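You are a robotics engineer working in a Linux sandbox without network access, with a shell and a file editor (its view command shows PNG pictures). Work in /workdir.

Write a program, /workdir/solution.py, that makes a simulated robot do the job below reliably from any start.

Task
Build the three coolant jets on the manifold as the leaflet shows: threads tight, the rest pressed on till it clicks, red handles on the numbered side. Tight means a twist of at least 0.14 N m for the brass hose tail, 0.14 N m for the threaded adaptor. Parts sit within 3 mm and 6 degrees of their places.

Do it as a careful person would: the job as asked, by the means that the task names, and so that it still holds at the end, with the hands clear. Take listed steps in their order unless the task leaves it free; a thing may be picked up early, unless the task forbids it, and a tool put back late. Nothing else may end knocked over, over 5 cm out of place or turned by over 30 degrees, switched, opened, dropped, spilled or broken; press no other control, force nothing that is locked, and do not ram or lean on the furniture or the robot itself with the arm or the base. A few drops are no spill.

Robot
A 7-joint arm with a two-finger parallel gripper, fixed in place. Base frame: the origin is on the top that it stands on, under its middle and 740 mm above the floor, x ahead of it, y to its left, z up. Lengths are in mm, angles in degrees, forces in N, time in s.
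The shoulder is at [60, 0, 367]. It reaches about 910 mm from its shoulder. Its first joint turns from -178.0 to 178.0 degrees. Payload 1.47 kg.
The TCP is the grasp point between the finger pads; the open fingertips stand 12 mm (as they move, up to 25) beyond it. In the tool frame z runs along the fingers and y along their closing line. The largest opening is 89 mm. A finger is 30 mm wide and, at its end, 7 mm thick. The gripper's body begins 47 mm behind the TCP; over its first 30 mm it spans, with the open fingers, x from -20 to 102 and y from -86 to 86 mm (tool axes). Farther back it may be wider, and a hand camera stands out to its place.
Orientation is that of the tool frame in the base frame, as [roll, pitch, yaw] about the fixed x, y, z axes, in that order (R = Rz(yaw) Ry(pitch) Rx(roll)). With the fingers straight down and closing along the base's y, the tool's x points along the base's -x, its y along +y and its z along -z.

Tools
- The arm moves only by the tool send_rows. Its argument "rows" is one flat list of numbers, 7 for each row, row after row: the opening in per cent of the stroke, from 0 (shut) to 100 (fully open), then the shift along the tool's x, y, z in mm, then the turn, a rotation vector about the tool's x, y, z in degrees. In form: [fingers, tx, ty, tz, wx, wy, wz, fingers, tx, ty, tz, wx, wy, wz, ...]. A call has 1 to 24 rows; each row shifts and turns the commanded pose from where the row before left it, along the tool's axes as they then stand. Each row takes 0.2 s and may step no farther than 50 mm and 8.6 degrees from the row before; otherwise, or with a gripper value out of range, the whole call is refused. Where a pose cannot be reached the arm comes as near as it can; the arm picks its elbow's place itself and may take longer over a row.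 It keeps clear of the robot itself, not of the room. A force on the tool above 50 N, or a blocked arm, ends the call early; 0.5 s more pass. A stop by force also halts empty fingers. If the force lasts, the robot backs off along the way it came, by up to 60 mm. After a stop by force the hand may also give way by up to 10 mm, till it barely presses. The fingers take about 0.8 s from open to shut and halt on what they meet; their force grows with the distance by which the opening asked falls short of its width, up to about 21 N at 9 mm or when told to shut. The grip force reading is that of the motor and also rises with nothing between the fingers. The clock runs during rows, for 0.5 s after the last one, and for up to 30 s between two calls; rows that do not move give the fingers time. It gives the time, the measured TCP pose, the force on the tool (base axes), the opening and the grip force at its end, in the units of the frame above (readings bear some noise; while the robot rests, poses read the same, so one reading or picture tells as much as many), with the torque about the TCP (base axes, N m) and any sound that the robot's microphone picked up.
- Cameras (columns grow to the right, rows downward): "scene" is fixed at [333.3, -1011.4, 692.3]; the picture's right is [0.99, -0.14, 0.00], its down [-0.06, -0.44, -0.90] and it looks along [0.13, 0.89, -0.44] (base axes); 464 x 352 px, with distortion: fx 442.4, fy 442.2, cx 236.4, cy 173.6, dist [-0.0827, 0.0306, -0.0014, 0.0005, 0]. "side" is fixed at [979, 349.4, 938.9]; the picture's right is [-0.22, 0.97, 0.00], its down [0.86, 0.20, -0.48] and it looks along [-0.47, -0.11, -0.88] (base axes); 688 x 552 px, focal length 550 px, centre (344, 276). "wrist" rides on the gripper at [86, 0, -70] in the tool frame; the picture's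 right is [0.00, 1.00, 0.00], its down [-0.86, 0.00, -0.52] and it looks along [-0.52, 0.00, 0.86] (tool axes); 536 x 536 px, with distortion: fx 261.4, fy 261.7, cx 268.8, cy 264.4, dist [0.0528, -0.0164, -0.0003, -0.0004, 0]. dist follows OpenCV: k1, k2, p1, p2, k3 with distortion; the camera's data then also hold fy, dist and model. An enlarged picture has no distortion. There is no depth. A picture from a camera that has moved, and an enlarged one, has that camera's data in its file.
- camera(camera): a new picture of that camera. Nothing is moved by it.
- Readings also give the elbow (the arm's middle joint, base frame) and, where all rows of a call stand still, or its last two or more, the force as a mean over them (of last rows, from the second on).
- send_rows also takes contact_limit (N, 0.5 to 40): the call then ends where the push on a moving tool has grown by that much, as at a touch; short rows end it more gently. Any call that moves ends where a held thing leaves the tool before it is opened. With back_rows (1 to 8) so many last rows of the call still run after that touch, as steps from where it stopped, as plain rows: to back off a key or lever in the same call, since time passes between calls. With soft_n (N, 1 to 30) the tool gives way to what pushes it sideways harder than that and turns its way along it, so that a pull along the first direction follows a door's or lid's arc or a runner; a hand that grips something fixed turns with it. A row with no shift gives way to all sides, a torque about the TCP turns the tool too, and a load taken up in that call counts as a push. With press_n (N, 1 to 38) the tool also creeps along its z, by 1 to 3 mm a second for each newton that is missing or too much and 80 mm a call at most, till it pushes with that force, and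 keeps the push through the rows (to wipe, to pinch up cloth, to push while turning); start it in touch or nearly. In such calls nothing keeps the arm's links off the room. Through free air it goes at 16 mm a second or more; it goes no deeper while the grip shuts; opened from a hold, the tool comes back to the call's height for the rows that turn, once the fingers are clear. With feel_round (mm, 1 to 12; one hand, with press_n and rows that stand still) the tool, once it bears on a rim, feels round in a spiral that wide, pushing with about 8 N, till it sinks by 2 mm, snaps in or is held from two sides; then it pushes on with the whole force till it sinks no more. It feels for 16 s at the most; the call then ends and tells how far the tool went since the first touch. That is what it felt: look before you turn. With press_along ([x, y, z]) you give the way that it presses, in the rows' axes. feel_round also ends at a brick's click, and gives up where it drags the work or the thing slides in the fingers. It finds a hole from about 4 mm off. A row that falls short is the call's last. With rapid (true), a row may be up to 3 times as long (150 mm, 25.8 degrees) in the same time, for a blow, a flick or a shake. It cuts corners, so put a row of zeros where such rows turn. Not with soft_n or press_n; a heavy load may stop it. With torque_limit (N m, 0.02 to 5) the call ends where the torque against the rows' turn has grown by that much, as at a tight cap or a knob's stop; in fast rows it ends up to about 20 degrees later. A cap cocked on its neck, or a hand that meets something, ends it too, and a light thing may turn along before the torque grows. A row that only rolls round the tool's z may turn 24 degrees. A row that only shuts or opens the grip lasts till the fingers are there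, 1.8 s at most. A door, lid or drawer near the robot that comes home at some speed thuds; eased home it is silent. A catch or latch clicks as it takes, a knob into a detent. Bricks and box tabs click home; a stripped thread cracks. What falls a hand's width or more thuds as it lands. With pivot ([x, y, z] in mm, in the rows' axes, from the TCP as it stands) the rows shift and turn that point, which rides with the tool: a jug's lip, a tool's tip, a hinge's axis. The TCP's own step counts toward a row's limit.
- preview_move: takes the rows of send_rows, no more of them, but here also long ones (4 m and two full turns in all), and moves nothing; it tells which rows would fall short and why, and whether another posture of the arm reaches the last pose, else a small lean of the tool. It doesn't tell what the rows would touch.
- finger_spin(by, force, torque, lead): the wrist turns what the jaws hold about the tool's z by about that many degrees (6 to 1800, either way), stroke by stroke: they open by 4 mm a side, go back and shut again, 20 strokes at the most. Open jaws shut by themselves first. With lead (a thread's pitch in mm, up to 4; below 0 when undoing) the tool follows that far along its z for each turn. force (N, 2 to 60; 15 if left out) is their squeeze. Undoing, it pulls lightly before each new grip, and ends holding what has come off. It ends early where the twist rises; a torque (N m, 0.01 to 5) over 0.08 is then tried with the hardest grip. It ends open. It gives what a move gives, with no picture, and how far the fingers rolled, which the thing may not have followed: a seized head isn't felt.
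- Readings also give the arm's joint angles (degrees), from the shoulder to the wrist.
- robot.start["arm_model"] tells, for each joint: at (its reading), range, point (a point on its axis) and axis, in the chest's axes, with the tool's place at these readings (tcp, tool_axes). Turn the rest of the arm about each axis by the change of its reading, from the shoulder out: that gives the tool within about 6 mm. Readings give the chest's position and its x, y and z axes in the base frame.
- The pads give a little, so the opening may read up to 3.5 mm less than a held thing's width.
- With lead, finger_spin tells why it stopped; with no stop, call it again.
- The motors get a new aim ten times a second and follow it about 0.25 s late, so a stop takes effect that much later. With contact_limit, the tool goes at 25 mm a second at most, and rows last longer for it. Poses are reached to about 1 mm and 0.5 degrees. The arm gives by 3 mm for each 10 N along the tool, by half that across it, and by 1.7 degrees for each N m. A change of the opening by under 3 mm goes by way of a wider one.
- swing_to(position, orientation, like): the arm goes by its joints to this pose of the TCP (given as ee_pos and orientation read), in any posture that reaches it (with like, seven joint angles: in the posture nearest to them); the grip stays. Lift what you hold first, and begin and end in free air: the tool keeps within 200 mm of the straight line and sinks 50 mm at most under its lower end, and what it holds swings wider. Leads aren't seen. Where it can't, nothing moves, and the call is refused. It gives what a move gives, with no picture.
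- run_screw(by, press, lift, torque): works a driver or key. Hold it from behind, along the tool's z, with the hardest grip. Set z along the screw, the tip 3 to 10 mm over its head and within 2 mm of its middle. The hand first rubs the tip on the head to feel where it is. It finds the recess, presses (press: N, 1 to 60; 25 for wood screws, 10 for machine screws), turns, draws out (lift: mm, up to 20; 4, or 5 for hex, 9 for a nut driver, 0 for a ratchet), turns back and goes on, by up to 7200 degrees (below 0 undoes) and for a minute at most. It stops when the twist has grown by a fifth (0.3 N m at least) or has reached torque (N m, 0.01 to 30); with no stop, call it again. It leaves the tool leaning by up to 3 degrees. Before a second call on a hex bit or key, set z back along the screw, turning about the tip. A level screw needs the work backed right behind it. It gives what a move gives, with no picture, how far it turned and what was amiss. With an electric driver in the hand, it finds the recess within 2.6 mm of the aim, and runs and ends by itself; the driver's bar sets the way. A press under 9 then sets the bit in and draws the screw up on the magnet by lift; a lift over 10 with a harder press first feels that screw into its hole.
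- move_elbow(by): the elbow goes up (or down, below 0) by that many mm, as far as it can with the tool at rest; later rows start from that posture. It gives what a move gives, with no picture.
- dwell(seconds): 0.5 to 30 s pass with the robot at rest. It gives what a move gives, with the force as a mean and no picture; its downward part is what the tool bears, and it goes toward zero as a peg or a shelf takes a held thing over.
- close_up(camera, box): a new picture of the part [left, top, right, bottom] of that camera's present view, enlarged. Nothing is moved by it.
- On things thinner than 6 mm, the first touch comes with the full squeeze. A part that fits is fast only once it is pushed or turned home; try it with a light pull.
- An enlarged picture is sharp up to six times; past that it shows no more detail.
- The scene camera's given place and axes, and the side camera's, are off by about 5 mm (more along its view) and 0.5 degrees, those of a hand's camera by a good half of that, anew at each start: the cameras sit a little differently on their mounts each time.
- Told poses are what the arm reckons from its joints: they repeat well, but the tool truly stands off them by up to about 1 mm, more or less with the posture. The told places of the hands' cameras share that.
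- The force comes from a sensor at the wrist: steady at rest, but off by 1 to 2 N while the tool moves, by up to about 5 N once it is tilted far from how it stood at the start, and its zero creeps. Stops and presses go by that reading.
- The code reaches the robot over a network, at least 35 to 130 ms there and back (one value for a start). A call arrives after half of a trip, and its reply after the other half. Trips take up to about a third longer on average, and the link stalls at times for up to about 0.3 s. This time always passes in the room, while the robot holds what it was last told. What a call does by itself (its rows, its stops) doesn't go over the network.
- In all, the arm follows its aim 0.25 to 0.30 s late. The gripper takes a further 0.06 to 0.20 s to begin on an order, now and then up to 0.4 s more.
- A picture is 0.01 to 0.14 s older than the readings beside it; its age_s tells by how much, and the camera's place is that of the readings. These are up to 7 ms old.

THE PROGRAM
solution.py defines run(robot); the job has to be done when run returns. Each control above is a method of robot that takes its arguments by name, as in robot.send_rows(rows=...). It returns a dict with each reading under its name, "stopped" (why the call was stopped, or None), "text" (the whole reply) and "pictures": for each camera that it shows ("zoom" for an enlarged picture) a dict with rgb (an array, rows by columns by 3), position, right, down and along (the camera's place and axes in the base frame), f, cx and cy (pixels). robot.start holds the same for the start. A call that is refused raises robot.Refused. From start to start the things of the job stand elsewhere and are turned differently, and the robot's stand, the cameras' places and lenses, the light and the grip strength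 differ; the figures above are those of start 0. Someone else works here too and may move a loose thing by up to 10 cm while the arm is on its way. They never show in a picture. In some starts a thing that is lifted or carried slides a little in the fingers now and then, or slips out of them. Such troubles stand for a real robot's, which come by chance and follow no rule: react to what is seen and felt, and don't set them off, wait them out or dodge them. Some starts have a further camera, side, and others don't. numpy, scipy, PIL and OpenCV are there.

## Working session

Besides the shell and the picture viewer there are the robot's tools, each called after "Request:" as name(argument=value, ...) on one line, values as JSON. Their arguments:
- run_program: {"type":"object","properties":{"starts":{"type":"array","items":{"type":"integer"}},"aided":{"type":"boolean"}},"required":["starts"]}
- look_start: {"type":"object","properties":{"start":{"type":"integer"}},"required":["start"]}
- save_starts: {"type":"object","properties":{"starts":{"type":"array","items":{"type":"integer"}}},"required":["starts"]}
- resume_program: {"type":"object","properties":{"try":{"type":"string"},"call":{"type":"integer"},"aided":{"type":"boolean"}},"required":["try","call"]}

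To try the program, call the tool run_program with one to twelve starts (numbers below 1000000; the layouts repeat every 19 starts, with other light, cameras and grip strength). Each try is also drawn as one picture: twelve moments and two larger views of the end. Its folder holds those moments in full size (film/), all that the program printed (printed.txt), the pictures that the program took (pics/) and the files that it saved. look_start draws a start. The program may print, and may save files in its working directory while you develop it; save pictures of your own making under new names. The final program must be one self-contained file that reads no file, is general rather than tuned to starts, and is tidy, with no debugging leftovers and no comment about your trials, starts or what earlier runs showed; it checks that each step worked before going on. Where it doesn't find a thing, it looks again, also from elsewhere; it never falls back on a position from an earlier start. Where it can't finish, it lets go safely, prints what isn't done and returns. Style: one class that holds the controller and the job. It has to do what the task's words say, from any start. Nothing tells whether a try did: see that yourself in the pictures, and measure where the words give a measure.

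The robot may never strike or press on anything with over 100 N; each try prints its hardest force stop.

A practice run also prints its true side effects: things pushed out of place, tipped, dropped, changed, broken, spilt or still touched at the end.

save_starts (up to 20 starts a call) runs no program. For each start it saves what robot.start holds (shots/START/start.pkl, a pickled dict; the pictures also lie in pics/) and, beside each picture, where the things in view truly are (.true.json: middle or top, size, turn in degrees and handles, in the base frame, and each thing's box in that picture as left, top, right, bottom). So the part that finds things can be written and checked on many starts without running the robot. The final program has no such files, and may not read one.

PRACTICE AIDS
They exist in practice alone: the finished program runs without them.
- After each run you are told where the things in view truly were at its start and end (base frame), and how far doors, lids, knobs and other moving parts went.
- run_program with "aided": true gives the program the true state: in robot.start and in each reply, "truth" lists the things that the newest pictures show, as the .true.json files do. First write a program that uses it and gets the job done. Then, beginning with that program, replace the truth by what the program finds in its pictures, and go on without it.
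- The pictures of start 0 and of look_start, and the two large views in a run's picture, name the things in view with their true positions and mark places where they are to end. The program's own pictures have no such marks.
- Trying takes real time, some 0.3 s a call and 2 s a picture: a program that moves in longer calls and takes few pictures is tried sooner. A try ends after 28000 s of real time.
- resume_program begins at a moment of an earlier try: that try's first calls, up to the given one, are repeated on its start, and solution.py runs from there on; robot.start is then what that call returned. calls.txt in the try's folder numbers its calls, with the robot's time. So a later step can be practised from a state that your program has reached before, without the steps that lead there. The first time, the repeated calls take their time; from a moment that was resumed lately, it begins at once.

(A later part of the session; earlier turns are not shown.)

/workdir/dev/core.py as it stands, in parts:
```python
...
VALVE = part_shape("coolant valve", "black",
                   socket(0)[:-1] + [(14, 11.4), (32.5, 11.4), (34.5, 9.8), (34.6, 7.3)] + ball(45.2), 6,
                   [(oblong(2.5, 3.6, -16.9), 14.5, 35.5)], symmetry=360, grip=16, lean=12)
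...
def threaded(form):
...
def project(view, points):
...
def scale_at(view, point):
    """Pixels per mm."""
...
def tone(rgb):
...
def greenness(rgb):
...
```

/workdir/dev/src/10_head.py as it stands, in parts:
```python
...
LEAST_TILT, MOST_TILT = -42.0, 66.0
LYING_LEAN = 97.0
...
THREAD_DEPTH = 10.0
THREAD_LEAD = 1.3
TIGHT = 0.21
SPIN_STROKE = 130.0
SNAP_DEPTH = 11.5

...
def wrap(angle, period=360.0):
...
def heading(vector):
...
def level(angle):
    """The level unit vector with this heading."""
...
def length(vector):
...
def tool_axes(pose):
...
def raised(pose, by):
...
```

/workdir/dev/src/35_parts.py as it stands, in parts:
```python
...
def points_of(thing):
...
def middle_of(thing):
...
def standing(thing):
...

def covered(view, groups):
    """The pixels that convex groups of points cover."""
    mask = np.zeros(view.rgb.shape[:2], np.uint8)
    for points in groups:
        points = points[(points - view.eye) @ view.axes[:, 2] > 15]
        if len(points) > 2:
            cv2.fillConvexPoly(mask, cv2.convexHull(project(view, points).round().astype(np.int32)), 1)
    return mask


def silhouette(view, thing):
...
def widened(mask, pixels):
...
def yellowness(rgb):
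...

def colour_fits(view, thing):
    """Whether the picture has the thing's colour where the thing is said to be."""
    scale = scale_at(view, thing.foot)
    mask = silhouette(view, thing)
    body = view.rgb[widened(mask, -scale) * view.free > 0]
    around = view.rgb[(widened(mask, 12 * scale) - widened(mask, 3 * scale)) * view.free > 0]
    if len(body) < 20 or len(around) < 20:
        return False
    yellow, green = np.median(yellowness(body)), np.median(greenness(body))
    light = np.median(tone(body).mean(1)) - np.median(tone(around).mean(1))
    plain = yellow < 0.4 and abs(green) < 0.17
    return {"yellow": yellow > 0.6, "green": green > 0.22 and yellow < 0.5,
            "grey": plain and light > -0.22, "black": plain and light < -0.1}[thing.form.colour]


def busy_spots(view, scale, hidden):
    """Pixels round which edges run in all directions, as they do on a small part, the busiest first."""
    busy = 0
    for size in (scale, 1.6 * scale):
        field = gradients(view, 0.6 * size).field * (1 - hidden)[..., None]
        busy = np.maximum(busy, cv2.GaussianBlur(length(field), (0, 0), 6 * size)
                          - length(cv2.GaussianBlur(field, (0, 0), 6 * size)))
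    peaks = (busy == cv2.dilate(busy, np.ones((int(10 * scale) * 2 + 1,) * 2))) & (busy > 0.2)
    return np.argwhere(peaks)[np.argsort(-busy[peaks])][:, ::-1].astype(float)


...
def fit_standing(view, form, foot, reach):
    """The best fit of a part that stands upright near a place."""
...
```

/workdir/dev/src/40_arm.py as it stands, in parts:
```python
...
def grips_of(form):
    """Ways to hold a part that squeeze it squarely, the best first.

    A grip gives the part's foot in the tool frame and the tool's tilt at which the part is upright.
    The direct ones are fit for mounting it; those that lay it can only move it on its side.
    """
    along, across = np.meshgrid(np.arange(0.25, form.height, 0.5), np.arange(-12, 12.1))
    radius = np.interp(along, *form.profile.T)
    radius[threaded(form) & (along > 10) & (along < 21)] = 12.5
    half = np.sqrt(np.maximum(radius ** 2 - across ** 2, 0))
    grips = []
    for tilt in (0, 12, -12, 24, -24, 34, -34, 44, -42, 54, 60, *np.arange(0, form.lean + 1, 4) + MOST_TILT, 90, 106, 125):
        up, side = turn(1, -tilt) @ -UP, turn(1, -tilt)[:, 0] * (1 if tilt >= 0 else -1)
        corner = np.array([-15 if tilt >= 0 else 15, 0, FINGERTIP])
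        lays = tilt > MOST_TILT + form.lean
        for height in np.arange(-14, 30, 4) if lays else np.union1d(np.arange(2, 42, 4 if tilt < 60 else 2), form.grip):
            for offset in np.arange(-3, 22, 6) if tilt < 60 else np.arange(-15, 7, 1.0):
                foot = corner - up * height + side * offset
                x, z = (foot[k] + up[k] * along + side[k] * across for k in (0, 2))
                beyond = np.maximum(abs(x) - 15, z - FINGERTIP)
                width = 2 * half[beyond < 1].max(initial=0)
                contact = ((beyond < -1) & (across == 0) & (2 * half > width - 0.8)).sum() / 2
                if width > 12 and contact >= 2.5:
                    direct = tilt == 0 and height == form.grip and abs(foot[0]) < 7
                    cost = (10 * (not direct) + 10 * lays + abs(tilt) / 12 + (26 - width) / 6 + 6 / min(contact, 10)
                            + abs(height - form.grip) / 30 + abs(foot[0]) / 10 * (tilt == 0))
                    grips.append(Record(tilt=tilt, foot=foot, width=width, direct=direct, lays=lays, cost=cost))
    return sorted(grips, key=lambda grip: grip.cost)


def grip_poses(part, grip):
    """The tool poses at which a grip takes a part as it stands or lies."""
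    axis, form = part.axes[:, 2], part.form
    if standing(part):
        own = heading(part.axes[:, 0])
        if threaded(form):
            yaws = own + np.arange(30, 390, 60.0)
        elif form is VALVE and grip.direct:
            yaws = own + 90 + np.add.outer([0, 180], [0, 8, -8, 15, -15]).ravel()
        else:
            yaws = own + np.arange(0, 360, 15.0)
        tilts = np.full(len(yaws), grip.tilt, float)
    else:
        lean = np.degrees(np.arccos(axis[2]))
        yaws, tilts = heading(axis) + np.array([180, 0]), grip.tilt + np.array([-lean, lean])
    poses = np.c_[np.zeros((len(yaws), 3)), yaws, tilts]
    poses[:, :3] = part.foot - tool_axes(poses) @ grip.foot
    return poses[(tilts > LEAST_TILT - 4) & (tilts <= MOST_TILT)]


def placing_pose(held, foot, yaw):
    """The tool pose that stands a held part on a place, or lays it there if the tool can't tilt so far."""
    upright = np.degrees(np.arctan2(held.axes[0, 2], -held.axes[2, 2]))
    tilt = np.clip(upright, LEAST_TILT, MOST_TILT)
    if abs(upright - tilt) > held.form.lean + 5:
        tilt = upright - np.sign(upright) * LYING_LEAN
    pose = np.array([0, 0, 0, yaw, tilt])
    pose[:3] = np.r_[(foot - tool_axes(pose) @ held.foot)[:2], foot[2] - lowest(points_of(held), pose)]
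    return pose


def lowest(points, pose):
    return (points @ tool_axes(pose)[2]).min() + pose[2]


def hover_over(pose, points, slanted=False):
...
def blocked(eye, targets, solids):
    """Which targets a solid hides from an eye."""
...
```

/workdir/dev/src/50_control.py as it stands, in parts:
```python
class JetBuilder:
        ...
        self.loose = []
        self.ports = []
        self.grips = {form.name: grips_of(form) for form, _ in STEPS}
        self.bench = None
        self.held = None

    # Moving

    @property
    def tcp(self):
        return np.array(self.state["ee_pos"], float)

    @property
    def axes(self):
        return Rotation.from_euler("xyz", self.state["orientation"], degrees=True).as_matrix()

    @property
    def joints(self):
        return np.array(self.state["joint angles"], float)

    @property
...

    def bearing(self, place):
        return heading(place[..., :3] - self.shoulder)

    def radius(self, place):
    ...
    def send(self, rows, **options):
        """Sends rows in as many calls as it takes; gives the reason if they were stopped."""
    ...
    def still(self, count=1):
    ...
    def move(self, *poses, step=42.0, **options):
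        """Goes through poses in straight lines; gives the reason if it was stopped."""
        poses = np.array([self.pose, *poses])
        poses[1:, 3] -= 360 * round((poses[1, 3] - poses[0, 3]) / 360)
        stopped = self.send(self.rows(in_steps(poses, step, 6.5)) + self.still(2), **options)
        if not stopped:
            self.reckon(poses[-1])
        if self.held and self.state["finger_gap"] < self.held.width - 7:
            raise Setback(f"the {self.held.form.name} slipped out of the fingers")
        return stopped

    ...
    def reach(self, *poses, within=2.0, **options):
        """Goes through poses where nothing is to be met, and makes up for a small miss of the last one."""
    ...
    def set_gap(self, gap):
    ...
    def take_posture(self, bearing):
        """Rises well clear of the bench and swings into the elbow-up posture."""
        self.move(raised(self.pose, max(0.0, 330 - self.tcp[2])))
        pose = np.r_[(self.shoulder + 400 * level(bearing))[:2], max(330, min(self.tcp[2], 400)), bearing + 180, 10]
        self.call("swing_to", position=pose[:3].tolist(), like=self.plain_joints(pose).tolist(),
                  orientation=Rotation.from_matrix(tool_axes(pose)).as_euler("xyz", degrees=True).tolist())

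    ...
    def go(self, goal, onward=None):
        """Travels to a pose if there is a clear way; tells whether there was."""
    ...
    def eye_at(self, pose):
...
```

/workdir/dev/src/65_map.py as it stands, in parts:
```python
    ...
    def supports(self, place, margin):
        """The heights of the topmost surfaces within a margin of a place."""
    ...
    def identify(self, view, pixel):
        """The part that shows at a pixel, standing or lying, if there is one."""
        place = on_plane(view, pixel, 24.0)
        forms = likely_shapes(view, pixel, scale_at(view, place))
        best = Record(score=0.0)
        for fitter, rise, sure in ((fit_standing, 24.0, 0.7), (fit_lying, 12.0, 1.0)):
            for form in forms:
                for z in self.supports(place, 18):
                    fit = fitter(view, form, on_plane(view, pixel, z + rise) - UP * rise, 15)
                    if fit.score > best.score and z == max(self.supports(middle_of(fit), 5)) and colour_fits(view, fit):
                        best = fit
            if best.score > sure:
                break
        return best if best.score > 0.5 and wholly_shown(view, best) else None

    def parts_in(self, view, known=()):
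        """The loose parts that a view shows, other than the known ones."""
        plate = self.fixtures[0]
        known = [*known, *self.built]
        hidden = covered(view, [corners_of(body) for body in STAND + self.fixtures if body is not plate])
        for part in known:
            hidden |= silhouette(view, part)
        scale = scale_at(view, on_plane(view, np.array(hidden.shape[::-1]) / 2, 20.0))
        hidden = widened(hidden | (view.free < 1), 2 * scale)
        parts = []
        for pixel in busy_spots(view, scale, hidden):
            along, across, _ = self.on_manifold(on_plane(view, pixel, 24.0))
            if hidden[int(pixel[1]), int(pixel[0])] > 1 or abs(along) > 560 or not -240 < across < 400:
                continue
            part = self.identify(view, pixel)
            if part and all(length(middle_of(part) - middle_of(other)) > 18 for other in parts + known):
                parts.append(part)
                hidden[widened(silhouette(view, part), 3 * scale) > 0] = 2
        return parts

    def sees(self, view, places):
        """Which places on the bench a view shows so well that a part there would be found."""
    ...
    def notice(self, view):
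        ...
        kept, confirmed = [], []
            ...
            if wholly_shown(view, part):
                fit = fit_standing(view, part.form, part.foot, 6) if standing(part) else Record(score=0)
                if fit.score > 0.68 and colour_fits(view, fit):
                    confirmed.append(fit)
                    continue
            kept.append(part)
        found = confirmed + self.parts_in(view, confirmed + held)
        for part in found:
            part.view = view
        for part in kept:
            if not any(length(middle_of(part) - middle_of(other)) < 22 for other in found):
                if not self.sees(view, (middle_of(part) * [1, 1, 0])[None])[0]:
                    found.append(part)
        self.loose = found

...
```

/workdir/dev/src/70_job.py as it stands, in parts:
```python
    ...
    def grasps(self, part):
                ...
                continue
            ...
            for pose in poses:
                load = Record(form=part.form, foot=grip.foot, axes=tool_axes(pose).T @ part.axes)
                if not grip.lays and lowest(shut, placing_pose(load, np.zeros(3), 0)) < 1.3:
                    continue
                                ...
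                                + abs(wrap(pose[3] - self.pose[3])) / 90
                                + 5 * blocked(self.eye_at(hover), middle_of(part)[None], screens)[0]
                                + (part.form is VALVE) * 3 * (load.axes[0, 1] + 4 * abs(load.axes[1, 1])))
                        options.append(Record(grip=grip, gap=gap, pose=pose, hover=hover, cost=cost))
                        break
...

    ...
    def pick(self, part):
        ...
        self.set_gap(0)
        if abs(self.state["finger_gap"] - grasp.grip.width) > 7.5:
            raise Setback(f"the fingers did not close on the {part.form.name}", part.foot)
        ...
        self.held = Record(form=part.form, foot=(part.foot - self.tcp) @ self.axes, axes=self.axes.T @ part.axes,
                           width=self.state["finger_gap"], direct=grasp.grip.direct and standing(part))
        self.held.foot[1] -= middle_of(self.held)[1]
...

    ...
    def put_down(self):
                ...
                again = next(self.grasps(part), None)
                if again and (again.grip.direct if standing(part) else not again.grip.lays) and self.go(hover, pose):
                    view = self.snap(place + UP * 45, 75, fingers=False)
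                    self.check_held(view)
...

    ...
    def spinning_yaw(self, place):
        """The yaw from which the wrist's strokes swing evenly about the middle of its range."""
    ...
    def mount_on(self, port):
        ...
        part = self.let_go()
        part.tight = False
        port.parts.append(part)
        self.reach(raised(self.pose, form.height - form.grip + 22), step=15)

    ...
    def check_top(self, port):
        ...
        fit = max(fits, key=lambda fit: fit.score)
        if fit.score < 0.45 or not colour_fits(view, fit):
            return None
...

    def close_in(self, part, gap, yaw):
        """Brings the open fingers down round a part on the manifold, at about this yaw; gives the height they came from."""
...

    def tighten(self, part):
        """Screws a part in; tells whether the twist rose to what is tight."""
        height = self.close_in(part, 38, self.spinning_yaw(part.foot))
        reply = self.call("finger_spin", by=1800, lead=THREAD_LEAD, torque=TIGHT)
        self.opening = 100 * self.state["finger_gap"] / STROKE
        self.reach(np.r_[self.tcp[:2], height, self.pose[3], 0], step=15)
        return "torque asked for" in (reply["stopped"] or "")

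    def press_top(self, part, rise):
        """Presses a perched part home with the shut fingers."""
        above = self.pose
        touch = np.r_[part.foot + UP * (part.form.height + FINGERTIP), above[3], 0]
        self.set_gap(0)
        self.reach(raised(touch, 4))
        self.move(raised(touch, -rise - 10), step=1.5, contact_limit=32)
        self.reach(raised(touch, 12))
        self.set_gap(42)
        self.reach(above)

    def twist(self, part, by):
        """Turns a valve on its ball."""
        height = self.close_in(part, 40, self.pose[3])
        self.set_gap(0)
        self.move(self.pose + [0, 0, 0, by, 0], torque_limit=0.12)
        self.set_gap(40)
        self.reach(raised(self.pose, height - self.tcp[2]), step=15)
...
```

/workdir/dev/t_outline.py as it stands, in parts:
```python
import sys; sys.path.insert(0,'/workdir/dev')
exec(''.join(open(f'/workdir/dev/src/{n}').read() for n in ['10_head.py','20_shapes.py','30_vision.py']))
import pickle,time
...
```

```bash
cd /workdir/dev/src; cat > /tmp/ed.py <<'E'
def sub(f,a,b,n=1):
    t=open(f).read(); assert t.count(a)>=1,(f,a); open(f,'w').write(t.replace(a,b) if n==0 else t.replace(a,b,n))
def between(f,a,b,new):
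    t=open(f).read(); i=t.index(a); j=t.index(b,i+1) if b else len(t); open(f,'w').write(t[:i]+new+t[j:])
E
PYTHONDONTWRITEBYTECODE=1 python3 - <<'E'
exec(open('/tmp/ed.py').read())
# colour
f='35_parts.py'
between(f,'def colour_fits','def busy_spots','''def judge(view, thing):
    """A fit's score, lessened as far as the picture lacks the thing's colour at its place."""
    scale = scale_at(view, thing.foot)
    mask = silhouette(view, thing)
    body = view.rgb[widened(mask, -scale) * view.free > 0]
    around = view.rgb[(widened(mask, 12 * scale) - widened(mask, 3 * scale)) * view.free > 0]
    if len(body) < 20 or len(around) < 20:
        return 0.0
    yellow, green = np.median(yellowness(body)), np.median(greenness(body))
    light = np.median(tone(body).mean(1)) - np.median(tone(around).mean(1))
    plain = yellow < 0.4 and abs(green) < 0.17
    share = {"yellow": yellow > 0.6, "green": green > 0.22 and yellow < 0.5,
             "grey": plain * (light + 0.68) / 0.3, "black": plain * -light / 0.2}[thing.form.colour]
    return thing.score * float(np.clip(share, 0, 1))


''')
f='65_map.py'
sub(f,'''                    if fit.score > best.score and z == max(self.supports(middle_of(fit), 5)) and colour_fits(view, fit):
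                        best = fit
''','''                    if fit.score > best.score and z == max(self.supports(middle_of(fit), 5)):
                        fit.score = judge(view, fit)
                        best = max(best, fit, key=lambda each: each.score)
''')
sub(f,'''                fit = fit_standing(view, part.form, part.foot, 6) if standing(part) else Record(score=0)
                if fit.score > 0.68 and colour_fits(view, fit):
                    confirmed.append(fit)
                    continue
''','''                fit = fit_standing(view, part.form, part.foot, 6) if standing(part) else None
                if fit is None or judge(view, fit) < 0.68:
                    fit = self.identify(view, project(view, middle_of(part)))
                if fit and apart(fit, confirmed + held + self.built):
                    confirmed.append(fit)
                    continue
''')
sub(f,'''            if part and all(length(middle_of(part) - middle_of(other)) > 18 for other in parts + known):''','''            if part and apart(part, parts + known):''')
between(f,'''        for part in found:
            part.view = view
''','        self.loose = found','''        for part in kept:
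            if apart(part, found) and not self.sees(view, (middle_of(part) * [1, 1, 0])[None])[0]:
                found.append(part)
''')
sub('35_parts.py','''def covered(''','''def apart(part, others):
    return all(length(middle_of(part) - middle_of(other)) > 20 for other in others)


def covered(''')
f='70_job.py'
sub(f,"if fit.score < 0.45 or not colour_fits(view, fit):","if judge(view, fit) < 0.45:")
# grips
f='40_arm.py'
sub(f,'''    The direct ones are fit for mounting it; those that lay it can only move it on its side.
''','''    The direct ones are fit for mounting it; those that lay it can only move it on its side. One that
    takes a lying part by its ends gives the part's middle and the tool's own tilt instead.
''')
sub(f,'''grips.append(Record(tilt=tilt, foot=foot, width=width, direct=direct, lays=lays, cost=cost))
''','''grips.append(Record(tilt=tilt, foot=foot, width=width, direct=direct, lays=lays, ends=False, cost=cost))
        if abs(tilt) < 55:
            middle = corner + up * 9.5 + side * max(0.0, 15 - 0.38 * abs(tilt))
            grips.append(Record(tilt=tilt, middle=middle, width=form.height, direct=False, lays=True, ends=True,
                                cost=27 + abs(tilt) / 12))
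''')
between(f,'def grip_poses','def lowest','''def grip_poses(part, grip):
    """The tool poses at which a grip takes a part as it stands or lies."""
    axis, form, tilts = part.axes[:, 2], part.form, grip.tilt
    own = heading(part.axes[:, 0])
    if grip.ends:
        yaws = heading(axis) + np.array([] if standing(part) else [90, -90])
    elif not standing(part):
        lean = np.degrees(np.arccos(axis[2]))
        yaws, tilts = heading(axis) + np.array([180, 0]), grip.tilt + np.array([-lean, lean])
    elif threaded(form):
        yaws = own + np.arange(30, 390, 60.0)
    elif form is VALVE and grip.direct:
        yaws = own + 90 + np.array([0, 8, -8, 15, -15])
    else:
        yaws = own + np.arange(0, 360, 15.0)
    poses = np.c_[np.zeros((len(yaws), 3)), yaws, np.broadcast_to(tilts, yaws.shape)]
    place, in_tool = (middle_of(part), grip.middle) if grip.ends else (part.foot, grip.foot)
    poses[:, :3] = place - tool_axes(poses) @ in_tool
    return poses[(poses[:, 4] > LEAST_TILT - 4) & (poses[:, 4] <= MOST_TILT)]


def placing_pose(held, place, yaw):
    """The tool pose that stands a held part on a place, or lays it there if the tool can't tilt so far."""
    upright = np.degrees(np.arctan2(held.axes[0, 2], -held.axes[2, 2]))
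    tilt, anchor = np.clip(upright, LEAST_TILT, MOST_TILT), held.foot
    if abs(held.axes[1, 2]) > 0.7:
        tilt, anchor = held.tilt, middle_of(held)
    elif abs(upright - tilt) > held.form.lean + 5:
        tilt, anchor = upright - np.sign(upright) * LYING_LEAN, middle_of(held)
    pose = np.array([0, 0, 0, yaw, tilt])
    pose[:3] = np.r_[(place - tool_axes(pose) @ anchor)[:2], place[2] - lowest(points_of(held), pose)]
    return pose


''')
f='70_job.py'
sub(f,'''                load = Record(form=part.form, foot=grip.foot, axes=tool_axes(pose).T @ part.axes)
''','''                axes = tool_axes(pose)
                load = Record(form=part.form, foot=(part.foot - pose[:3]) @ axes, axes=axes.T @ part.axes)
''')
sub(f,'''                                + 5 * blocked(self.eye_at(hover), middle_of(part)[None], screens)[0]
                                + (part.form is VALVE) * 3 * (load.axes[0, 1] + 4 * abs(load.axes[1, 1])))
''','''                                + 5 * blocked(self.eye_at(hover), middle_of(part)[None], screens)[0]
                                + 12 * len(handle) * abs(load.axes[1, 1]))
''')
sub(f,'''        if abs(self.state["finger_gap"] - grasp.grip.width) > 7.5:''','''        if not self.holding or self.state["finger_gap"] > grasp.grip.width + 11:''')
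sub(f,'''                           width=self.state["finger_gap"], direct=grasp.grip.direct and standing(part))''',
'''                           width=self.state["finger_gap"], tilt=grasp.pose[4], direct=grasp.grip.direct and standing(part))''')
sub(f,'''        if self.held and self.state["finger_gap"] < self.held.width - 7:''','''        if self.held and not self.holding:''')
sub('50_control.py','''        if self.held and self.state["finger_gap"] < self.held.width - 7:''','''        if self.held and not self.holding:''')
sub('50_control.py','''    def bearing(self''','''    @property
    def holding(self):
        return self.state["finger_gap"] > 7

    def bearing(self''')
sub(f,'''                if again and (again.grip.direct if standing(part) else not again.grip.lays) and self.go(hover, pose):
''','''                if not again or abs(wrap(self.bearing(place) + 180 - again.pose[3])) > 140:
                    continue
                if (again.grip.direct if standing(part) else not again.grip.lays) and self.go(hover, pose):
''')
# spin
between(f,'    def tighten(self','    def press_top','''    def tighten(self, part):
        """Screws a part in, quickly at first; tells whether the twist at the wrist rose to what is tight."""
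        height = self.close_in(part, 38, self.spinning_yaw(part.foot))
        spread, slack = self.opening, self.state["ft_torque"][2]
        self.opening = 0.0

        def turning(by, step):
            return [[0, 0, 0, THREAD_LEAD * step / 360, 0, 0, step]] * round(by / step)

        back = [[spread, 0, 0, 0, 0, 0, 0]] + [[spread, 0, 0, 0, 0, 0, -24]] * round(SPIN_STROKE / 24)
        for _ in range(12):
            step = 24 if part.turned + SPIN_STROKE < THREAD_TURN - 90 else 4
            if self.send(self.still() + turning(SPIN_STROKE, step) + back, torque_limit=0.08):
                break
            part.turned += SPIN_STROKE
        for _ in range(16):
            tight = self.state["ft_torque"][2] - slack > TIGHT
            if tight or self.send(turning(2.5, 2.5)):
                break
        self.set_gap(38)
        self.commanded = self.tcp, self.axes
        self.reach(np.r_[self.tcp[:2], height, self.pose[3], 0], step=15)
        return tight

''')
sub(f,"        part.tight = False\n","        part.tight, part.turned = False, 0.0\n")
sub('10_head.py','SPIN_STROKE = 130.0\n','SPIN_STROKE = 120.0\n')
sub('10_head.py','THREAD_LEAD = 1.3\n','THREAD_LEAD = 1.33\nTHREAD_TURN = 1080.0\n')
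f='50_control.py'
sub(f,'''        """Rises well clear of the bench and swings into the elbow-up posture."""
        self.move(raised(self.pose, max(0.0, 330 - self.tcp[2])))
        pose = np.r_[(self.shoulder + 400 * level(bearing))[:2], max(330, min(self.tcp[2], 400)), bearing + 180, 10]
''','''        """Rises well clear of the work and swings into the elbow-up posture."""
        start, height = self.pose, max([200] + [part.foot[2] + 170 for part in self.built])
        outward = self.shoulder + max(self.radius(start), 360) * level(self.bearing(start))
        for place in (outward, start) if start[2] < height - 10 else ():
            if any(self.go(np.r_[place[:2], z, start[3:]]) for z in np.linspace(height, start[2], 4)[:3]):
                break
        pose = np.r_[(self.shoulder + 400 * level(bearing))[:2], 340, bearing + 180, 10]
''')
E
grep -n "colour_fits\|\.view" *.py ../wrap.py ../t_c.py; cd ..; sh build.sh; cat t_c.py
```

```text
../t_c.py:22:            d=load(f); found=s.parts_in(d.view); n+=1
../t_c.py:23:            e,bad=compare(d.view,found,d.truth,f[-11:-4]); E+=e
../t_c.py:25:                im=base(d.view)
../t_c.py:26:                for p in found: draw(d.view,p,im)
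from t_b import *
def fake(run):
    m,strip,leaf,err=pickle.load(open(run+'/fix.pkl','rb'))
    s=JetBuilder.__new__(JetBuilder); s.manifold=m; s.strip=strip; s.ports=[]; s.loose=[]
    s.fixtures=solids_of(m)+solids_of(strip)+[solid(leaf.foot + leaf.axes @ [0, 150, -70], (215, 156, 72), leaf.axes)]
    return s
def compare(v,found,truth,tag):
    T=true_things(truth); errs=[]; bad=False
    for p in found:
        t=min(T,key=lambda t:length(t.c-middle_of(p))); e=middle_of(p)-t.c; t.hit=True
        if length(e)>5.5 or t.form.name!=p.form.name or standing(p)!=(t.axes is not None): print(tag,'BAD',p.form.name,round(p.score,2),standing(p),'true',t.form.name,e,project(v,middle_of(p))); bad=True
        else: errs.append((*e,p.score,wrap(heading(p.axes[:,0])-heading(t.axes[:,0]),p.form.symmetry) if p.form.symmetry and t.axes is not None else 0))
    for t in T:
        q=project(v,t.c); m=22*scale_at(v,t.c)
        if not hasattr(t,'hit') and q.min()>m and q.max()<536-m: print(tag,'MISS',t.form.name,q); bad=True
    return errs,bad
if __name__=='__main__':
    E=[]; ims=[]; t0=time.time(); n=0
    for run in sorted(glob.glob('/workdir/runs/011_*')):
        s=fake(run)
        for f in sorted(glob.glob(run+'/v00[5-9].pkl')):
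            d=load(f); found=s.parts_in(d.view); n+=1
            e,bad=compare(d.view,found,d.truth,f[-11:-4]); E+=e
            if bad:
                im=base(d.view)
                for p in found: draw(d.view,p,im)
                ims.append(im)
    print(len(E),(time.time()-t0)/n); print(np.percentile(E,[0,5,50,95,100],axis=0))
    if ims: mont(ims[:9],3,480)
```

```bash
cd /workdir; ls; ls dev dev/src; wc -l dev/src/*.py; cat dev/build.sh; cat dev/sol_dev.py; cat /tmp/ed.py
```

```text
dev
m1.png
m2.png
m3.png
pics
runs
shots
solution.py
start0
dev:
__pycache__
build.sh
coarse.py
core.py
lib.py
man0.pkl
man0.py
mans.pkl
mock.py
mont.py
rect.py
sol_dev.py
src
t_a.py
t_b.py
t_c.py
t_d.py
t_e.py
t_f.py
t_g.py
t_h.py
t_i.py
t_j.py
t_k.py
t_l.py
t_outline.py
t_v.py
tl.py
wrap.py

dev/src:
10_head.py
20_shapes.py
30_vision.py
35_parts.py
40_arm.py
50_control.py
60_survey.py
65_map.py
70_job.py
99_run.py
   87 dev/src/10_head.py
  122 dev/src/20_shapes.py
  184 dev/src/30_vision.py
  147 dev/src/35_parts.py
  208 dev/src/40_arm.py
  288 dev/src/50_control.py
  116 dev/src/60_survey.py
  105 dev/src/65_map.py
  397 dev/src/70_job.py
    3 dev/src/99_run.py
 1657 total
cd /workdir; cat dev/src/*.py > dev/core.py; python3 -m py_compile dev/core.py
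import sys
sys.path.insert(0,'/workdir/dev')
from wrap import *
def run(robot):
    s=Dev(robot); s.verbose=True; t=time.time()
    s.run()
    log('real',time.time()-t,'sim',s.state['time'])
def sub(f,a,b,n=1):
    t=open(f).read(); assert t.count(a)>=1,(f,a); open(f,'w').write(t.replace(a,b) if n==0 else t.replace(a,b,n))
def between(f,a,b,new):
    t=open(f).read(); i=t.index(a); j=t.index(b,i+1) if b else len(t); open(f,'w').write(t[:i]+new+t[j:])
```

```bash
cd /workdir/dev/src; cat 10_head.py 20_shapes.py 30_vision.py
```

```text
"""Builds three coolant jets on a manifold. Lengths are in mm, angles in degrees.

A tool pose is (x, y, z, yaw, tilt): the closing line stays level, the hand camera looks toward
yaw, and a positive tilt raises the camera's side of the hand. A thing's pose is the place of its
foot and a rotation whose z runs from the foot to the top.
"""
from itertools import islice
from types import SimpleNamespace as Record

import cv2
import numpy as np
from scipy.optimize import least_squares
from scipy.spatial import ConvexHull
from scipy.spatial.transform import Rotation

UP = np.array([0.0, 0.0, 1.0])
FINGERS_DOWN = np.diag([-1.0, 1.0, -1.0])
STROKE = 89.0
FINGERTIP = 24.8
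PORT_PITCH = 70.0
BLOCK_TOP = 36.0
PLATE_TOP = 6.0
STRIP_TOP = 12.0
ELBOW_ROOM = 160.0
LEAST_TILT, MOST_TILT = -42.0, 66.0
LYING_LEAN = 97.0
TRAVEL_FLOOR = 62.0
THREAD_FREE = 6.0
THREAD_DEPTH = 10.0
THREAD_LEAD = 1.33
THREAD_TURN = 1080.0
TIGHT = 0.21
SPIN_STROKE = 120.0
SNAP_DEPTH = 11.5


class Setback(Exception):
    """A step did not go as planned and has to be taken again."""


# Geometry

def turn(axis, angle):
    """Rotation matrices about a coordinate axis (0, 1 or 2) for one angle or an array of them."""
    angle = np.radians(angle)
    i, j = (axis + 1) % 3, (axis + 2) % 3
    matrix = np.zeros(np.shape(angle) + (3, 3))
    matrix[..., axis, axis] = 1
    matrix[..., i, i] = matrix[..., j, j] = np.cos(angle)
    matrix[..., j, i] = np.sin(angle)
    matrix[..., i, j] = -np.sin(angle)
    return matrix


def rotvec(vector):
    return Rotation.from_rotvec(vector, degrees=True).as_matrix()


def wrap(angle, period=360.0):
    return (angle + period / 2) % period - period / 2


def heading(vector):
    return np.degrees(np.arctan2(vector[..., 1], vector[..., 0]))


def level(angle):
    """The level unit vector with this heading."""
    return turn(2, angle)[..., 0]


def length(vector):
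    return np.linalg.norm(vector, axis=-1)


def unit(vector):
    return vector / np.maximum(length(vector), 1e-9)[..., None]


def tool_axes(pose):
    pose = np.asarray(pose, float)
    return turn(2, pose[..., 3]) @ FINGERS_DOWN @ turn(1, pose[..., 4])


def raised(pose, by):
    return pose + np.array([0, 0, by, 0, 0])


# Shapes: a turned profile of (z, radius), prisms of (corners, z from, z to), rings of (x, z, radius)

def ball(centre):
    return [(centre + z, np.sqrt(9.75 ** 2 - z * z)) for z in (-6.5, -4.6, -2.4, 0, 2, 3.8, 5.3)]


def socket(z):
    return [(z, 12.2), (z + 1.5, 12.75), (z + 9, 12.75), (z + 13, 11.3), (z + 17.7, 7.3)]


def oblong(half_x, half_y, y=0.0):
    return np.array([[half_x, y - half_y], [half_x, y + half_y], [-half_x, y + half_y], [-half_x, y - half_y]])


def shape(profile=(), prisms=(), rings=(), **facts):
    profile = np.array(profile, float).reshape(-1, 2)
    return Record(profile=profile, prisms=prisms, rings=rings, **facts)


def part_shape(name, colour, profile, bore, prisms=(), **facts):
    height, rim = profile[-1]
    return shape(profile, prisms, [(0, height, rim), (0, height, bore)], name=name, colour=colour,
                 height=height, **facts)


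HEXAGON = level(30.0 + 60 * np.arange(6))[:, :2] * 12.5 / np.cos(np.pi / 6)
THREAD = [(0, 7.3), (1, 7.8), (10, 7.8)]
BARBS = [(21, 5.6), (25.9, 5.6), (26, 6.6), (33, 5.6), (33.1, 6.6), (40, 5.6), (40.1, 6.6), (46.6, 5.6)]

# A part's grip is the height of the fingertips over its foot, its lean one from which it rights itself.
TAIL = part_shape("brass hose tail", "yellow", THREAD + BARBS, 4.3, [(HEXAGON, 10, 21)],
                  symmetry=60, grip=12, lean=8)
ADAPTOR = part_shape("threaded adaptor", "black", THREAD + [(21, 7.3)] + ball(31.2), 6, [(HEXAGON, 10, 21)],
                     symmetry=60, grip=12, lean=8)
VALVE = part_shape("coolant valve", "black",
                   socket(0)[:-1] + [(14, 11.4), (32.5, 11.4), (34.5, 9.8), (34.6, 7.3)] + ball(45.2), 6,
                   [(oblong(2.5, 3.6, -16.9), 14.5, 35.5)], symmetry=360, grip=16, lean=12)
GREY = part_shape("long grey hose piece", "grey", socket(0) + [(20.4, 8.5)] + socket(20.5) + ball(47.2), 6,
                  symmetry=0, grip=19, lean=12)
GREEN = part_shape("short green hose piece", "green", socket(0) + ball(26.7), 6, symmetry=0, grip=2, lean=24)
NOZZLE = part_shape("yellow nozzle", "yellow", socket(0) + [(38, 4.2)], 2.9, symmetry=0, grip=2, lean=30)
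STEPS = [(TAIL, [0])] + [(form, [1, 2, 3]) for form in (ADAPTOR, VALVE, GREY, GREEN, NOZZLE)]

MANIFOLD = shape(prisms=[(oblong(159.5, 34.2), 0, PLATE_TOP), (oblong(129.5, 18.7), PLATE_TOP, BLOCK_TOP)],
                 rings=[(PORT_PITCH * (i - 1.5), BLOCK_TOP, 9.0) for i in range(4)])
PORT = shape(rings=[(0, 0, 9.0)])
STRIP = shape(prisms=[(oblong(112.5, 20), 0, STRIP_TOP)],
              rings=[(57.5 * (i - 1.5), STRIP_TOP, 8.7) for i in range(4)])
LEAFLET = shape(prisms=[(oblong(210.5, 151, 151), -0.3, 0)], lean=60.0)


def threaded(form):
    return form.symmetry == 60


def inside(form, points):
    """Which points, in the shape's own frame, lie within it."""
    z = points[..., 2]
    hit = np.zeros(z.shape, bool)
    if len(form.profile):
        radius = np.interp(z, *form.profile.T, left=0, right=0)
        hit |= length(points[..., :2]) < radius - 0.15
    for corners, low, high in form.prisms:
        sides = unit(np.roll(corners, -1, 0) - corners)
        normals = np.c_[sides[:, 1], -sides[:, 0]]
        within = (points[..., :2] @ normals.T < (corners * normals).sum(1) - 0.15).all(-1)
        hit |= within & (z > low + 0.15) & (z < high - 0.15)
    return hit


def outline(form, eye, spacing):
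    """Points and tangents of the edges that show from eye, all in the shape's own frame."""
    points, tangents = [], []

    def circle(x, z, radius):
        way = level(np.linspace(0, 360, max(16, int(2 * np.pi * radius / min(spacing, 2))), endpoint=False))
        return way * radius + [x, 0, z], np.cross(UP, way) * 2 * np.pi * radius / len(way), way

    def line(a, b):
        count = max(1, int(round(length(b - a) / spacing)))
        points.append(a + np.outer((np.arange(count) + 0.5) / count, b - a))
        tangents.append(np.tile((b - a) / count, (count, 1)))

    for x, z, radius in form.rings:
        if eye[2] > z:
            rim, along, _ = circle(x, z, radius)
            points.append(rim)
            tangents.append(along)
    if len(form.profile):
        steps = np.diff(np.vstack([[0, 0], form.profile, [form.height, 0]]), axis=0)
        for i, (z, radius) in enumerate(form.profile):
            (dz0, dr0), (dz1, dr1) = steps[i], steps[i + 1]
            faint = np.hypot(dz0, dr0) < 1.05
            if dr0 * dz1 > dr1 * dz0 and not faint and not (dz1 == 0 and eye[2] > z):
                rim, along, way = circle(0, z, radius)
                below = ((way * dz0 - UP * dr0) * (eye - rim)).sum(1) > 0
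                above = ((way * dz1 - UP * dr1) * (eye - rim)).sum(1) > 0
                keep = (below != above) | (below & above & (i == 0))
                points.append(rim[keep])
                tangents.append(along[keep])
            if dz1 > 0.5:
                cosine = (radius - dr1 / dz1 * (z - eye[2])) / max(length(eye[:2]), 1e-6)
                for side in (1, -1) if abs(cosine) < 1 else ():
                    way = level(heading(eye) + side * np.degrees(np.arccos(cosine)))
                    line(way * radius + UP * z, way * (radius + dr1) + UP * (z + dz1))
    for corners, low, high in form.prisms:
        corners = np.c_[corners, np.zeros(len(corners))]
        following = np.roll(corners, -1, 0)
        facing = (np.cross(following - corners, UP) * (eye - corners)).sum(1) > 0
        for i, (a, b) in enumerate(zip(corners, following)):
            if facing[i] or eye[2] > high:
                line(a + UP * high, b + UP * high)
            if facing[i] or eye[2] < low:
                line(a + UP * low, b + UP * low)
            if facing[i] != facing[i - 1]:
                line(a + UP * low, a + UP * high)
    points, tangents = np.vstack(points), np.vstack(tangents)
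    rays = points[:, None] + unit(eye - points)[:, None] * np.arange(0.8, 50, 1.5)[:, None]
    shown = ~inside(form, rays).any(1)
    return points[shown], tangents[shown]


# Pictures

def make_view(picture):
    axes = np.array([picture["right"], picture["down"], picture["along"]], float).T
    return Record(rgb=np.asarray(picture["rgb"]), eye=np.array(picture["position"], float), axes=axes,
                  focal=np.array([picture["f"], picture.get("fy", picture["f"])], float),
                  centre=np.array([picture["cx"], picture["cy"]], float), dist=picture.get("dist"),
                  free=None, cache={})


def project(view, points):
    local = (points - view.eye) @ view.axes
    flat = local[..., :2] / np.maximum(local[..., 2:], 1e-3)
    if view.dist is not None:
        k1, k2, p1, p2 = view.dist[:4]
        x, y = np.moveaxis(np.clip(flat, -1.8, 1.8), -1, 0)
        r2 = x * x + y * y
        gain = 1 + k1 * r2 + k2 * r2 * r2
        flat = np.stack([x * gain + 2 * p1 * x * y + p2 * (r2 + 2 * x * x),
                         y * gain + 2 * p2 * x * y + p1 * (r2 + 2 * y * y)], -1)
    return np.clip(flat * view.focal + view.centre, -2e4, 2e4)


def on_plane(view, pixels, z):
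    """Where these pixels of an undistorted view meet the level plane at height z."""
    flat = (np.asarray(pixels, float) - view.centre) / view.focal
    rays = np.concatenate([flat, np.ones_like(flat[..., :1])], -1) @ view.axes.T
    return view.eye + rays * ((z - view.eye[2]) / np.minimum(rays[..., 2:], -0.02))


def scale_at(view, point):
    """Pixels per mm."""
    return view.focal[0] / max((point - view.eye) @ view.axes[:, 2], 1.0)


def sample(image, pixels):
    grid = pixels.astype(np.float32).reshape(len(pixels), -1, 2)
    values = cv2.remap(image, grid[..., 0], grid[..., 1], cv2.INTER_LINEAR)
    return values.reshape(pixels.shape[:-1] + image.shape[2:])


def in_sight(view, pixels):
    free = np.ones(view.rgb.shape[:2], np.float32) if view.free is None else view.free
    return sample(free, pixels) > 0.99


def tone(rgb):
    return np.log(rgb.astype(np.float32) + 12)


def greenness(rgb):
    tones = tone(rgb)
    return tones[..., 1] - 0.7 * tones[..., 0] - 0.3 * tones[..., 2]


def gradients(view, blur):
    """Colour gradients, and a field of doubled edge directions that saturates above the grain."""
    blur = float(np.clip(round(blur * 2) / 2, 0.7, 4))
    if blur not in view.cache:
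        smooth = cv2.GaussianBlur(tone(view.rgb), (0, 0), blur)
        gx, gy = cv2.Sobel(smooth, -1, 1, 0), cv2.Sobel(smooth, -1, 0, 1)
        xx, yy, xy = (gx * gx).sum(2), (gy * gy).sum(2), (gx * gy).sum(2)
        floor = 8 * np.median(xx + yy) + 0.004 / blur ** 2
        field = np.dstack([xx - yy, 2 * xy]) / (xx + yy + floor)[..., None]
        if view.free is not None:
            field *= view.free[..., None]
        view.cache[blur] = Record(gx=gx, gy=gy, floor=floor, field=field.astype(np.float32))
    return view.cache[blur]


def contour(view, form, foot, axes, spacing=1.2):
    """A shape's edges in a view: own points, pixels, normals, and weights that add up to 1."""
    points, tangents = outline(form, (view.eye - foot) @ axes, spacing)
    pixels = project(view, points @ axes.T + foot)
    along = project(view, (points + 0.1 * tangents) @ axes.T + foot) - pixels
    normals = unit(along)[:, ::-1] * [1, -1]
    return Record(points=points, pixels=pixels, normals=normals, weights=length(along) / length(along).sum(),
                  doubled=np.c_[normals[:, 0] ** 2 - normals[:, 1] ** 2, 2 * normals.prod(1)])


def match(view, edges, blur, reach):
    """The shift in pixels at which a contour lies best on the picture's edges, and its score."""
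    field = gradients(view, blur).field
    step = max(1.0, blur * 0.8)
    offsets = np.arange(-int(reach / step), int(reach / step) + 1) * step
    shifts = np.stack(np.meshgrid(offsets, offsets), -1).reshape(-1, 2)
    shifts = shifts[length(shifts) <= reach + 1e-6]
    values = sample(field, shifts[:, None] + edges.pixels)
    scores = values.reshape(len(shifts), -1) @ (edges.doubled * edges.weights[:, None]).ravel().astype(np.float32)
    return shifts[scores.argmax()], float(scores.max())


def agreement(view, edges, blur):
    """How well the unhidden part of a contour lies on edges (at most 1)."""
    weights = edges.weights * in_sight(view, edges.pixels)
    values = (sample(gradients(view, blur).field, edges.pixels) * edges.doubled).sum(1)
    return float(values @ weights / max(weights.sum(), 0.6))


def nearest_edges(view, edges, blur, reach):
    """For each contour point the picture's edge next to it, and a weight for how clear that is."""
    grads = gradients(view, blur)
    offsets = np.linspace(-reach, reach, 25)
    pixels = edges.pixels[:, None] + offsets[:, None] * edges.normals[:, None]
    across = length(sample(grads.gx, pixels) * edges.normals[:, None, :1]
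                    + sample(grads.gy, pixels) * edges.normals[:, None, 1:])
    peaks = (across[:, 1:-1] >= across[:, :-2]) & (across[:, 1:-1] > across[:, 2:])
    merit = peaks * np.sqrt(across[:, 1:-1]) * np.exp(-(offsets[1:-1] / reach) ** 2 * 1.5)
    best, rows = merit.argmax(1) + 1, np.arange(len(pixels))
    before, top, after = (across[rows, best + k] for k in (-1, 0, 1))
    fine = np.clip(0.5 * (after - before) / np.maximum(2 * top - before - after, 1e-6), -0.5, 0.5)
    found = pixels[rows, best] + (fine * (offsets[1] - offsets[0]))[:, None] * edges.normals
    clear = np.clip((sample(grads.field, found) * edges.doubled).sum(1), 0, 1)
    return found, clear * edges.weights * peaks.any(1) * in_sight(view, found)


def refine(view, form, foot, axes, shifts, turns, spacing=1.2, reaches=(2.0, 1.2, 0.7, 0.5)):
    """Draws a pose onto the picture's edges, free to shift along and turn about the given directions."""
    pivot = UP * getattr(form, "height", 0) / 2
    scale = scale_at(view, foot + axes @ pivot)
    blur = 0.2 * scale
    shifts, turns = np.reshape(shifts, (-1, 3)), np.reshape(turns, (-1, 3))
    for reach in reaches:
        edges = contour(view, form, foot, axes, spacing)
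        reach = max(reach * scale, 1.5 + reach)
        found, weights = nearest_edges(view, edges, blur, reach)
        middle = foot + axes @ pivot
        arms = (edges.points - pivot) @ axes.T
        moves = [np.tile(way, (len(arms), 1)) for way in shifts] + [np.cross(way, arms) / 12 for way in turns]
        slopes = np.stack([((project(view, middle + arms + 0.1 * move) - edges.pixels) * edges.normals).sum(1)
                           for move in moves], 1) * 10
        errors = ((found - edges.pixels) * edges.normals).sum(1)
        change = np.zeros(len(moves))
        for width in (0.6, 0.4, 0.25, 0.25):
            robust = weights / (1 + ((errors - slopes @ change) / (width * reach)) ** 2)
            normal = slopes.T @ (slopes * robust[:, None]) + np.eye(len(moves)) * 1e-4 * scale ** 2
            change = np.linalg.solve(normal, slopes.T @ (robust * errors))
        axes = rotvec(np.degrees(change[len(shifts):] @ turns / 12)) @ axes
        foot = middle + change[:len(shifts)] @ shifts - axes @ pivot
    score = agreement(view, contour(view, form, foot, axes, spacing), blur)
    return Record(form=form, foot=foot, axes=axes, score=score)


def seek(view, form, poses, reach, spacing=1.5, grain=0.5, keep=1):
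    """Slides each pose over the level plane to where it matches best; gives the best few."""
    results = []
    for foot, axes in poses:
        middle = foot + axes[:, 2] * getattr(form, "height", 0) / 2
        scale = scale_at(view, middle)
        shift, score = match(view, contour(view, form, foot, axes, spacing), grain * scale, reach * scale)
        moved = on_plane(view, project(view, middle) + shift, middle[2]) - middle
        results.append(Record(form=form, foot=foot + moved, axes=axes, score=score))
    return sorted(results, key=lambda fit: -fit.score)[:keep]


def green_bars(view, shoulder):
    """Places within reach where a view shows a green bar like the manifold's plate: (score, middle, yaw)."""
    cell = 4.0
    steps = np.arange(-210, 210) * cell
    grid = np.dstack([*np.meshgrid(steps + shoulder[0], steps + shoulder[1]), np.full((420, 420), PLATE_TOP)])
    pixels = project(view, grid)
    seen = in_sight(view, pixels) & (unit(grid - view.eye) @ view.axes[:, 2] > 0.5)
    if seen.sum() < 100:
        return []
    green = sample(greenness(view.rgb), pixels)
    green = np.clip(cv2.GaussianBlur((green - np.median(green[seen])) * seen, (0, 0), 1), 0, 0.25)
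    window = np.dstack(np.meshgrid(np.arange(-50, 51), np.arange(-50, 51))) * cell
    yaws = np.arange(0, 180, 5.0)
    scores = []
    for yaw in yaws:
        along, across = np.moveaxis(window @ turn(2, yaw)[:2, :2], -1, 0)
        masks = [(abs(along - at) < 52) & (abs(across) < 32) for at in (-104, 0, 104)]
        masks.append((abs(along) < 195) & (abs(across) < 80) & ((abs(across) > 48) | (abs(along) > 170)))
        *thirds, around = [cv2.filter2D(green, -1, (mask / mask.sum()).astype(np.float32)) for mask in masks]
        scores.append((np.min(thirds, 0) + np.mean(thirds, 0)) / 2 - around)
    best = np.max(scores, 0) * (abs(length(grid[..., :2] - shoulder[:2]) - 460) < 260)
    bars = []
    for _ in range(2):
        i, j = np.unravel_index(best.argmax(), best.shape)
        bars.append((float(best[i, j]), grid[i, j] * [1, 1, 0], yaws[np.argmax([s[i, j] for s in scores])]))
        best[length(grid - grid[i, j]) < 160] = 0
    return bars
```

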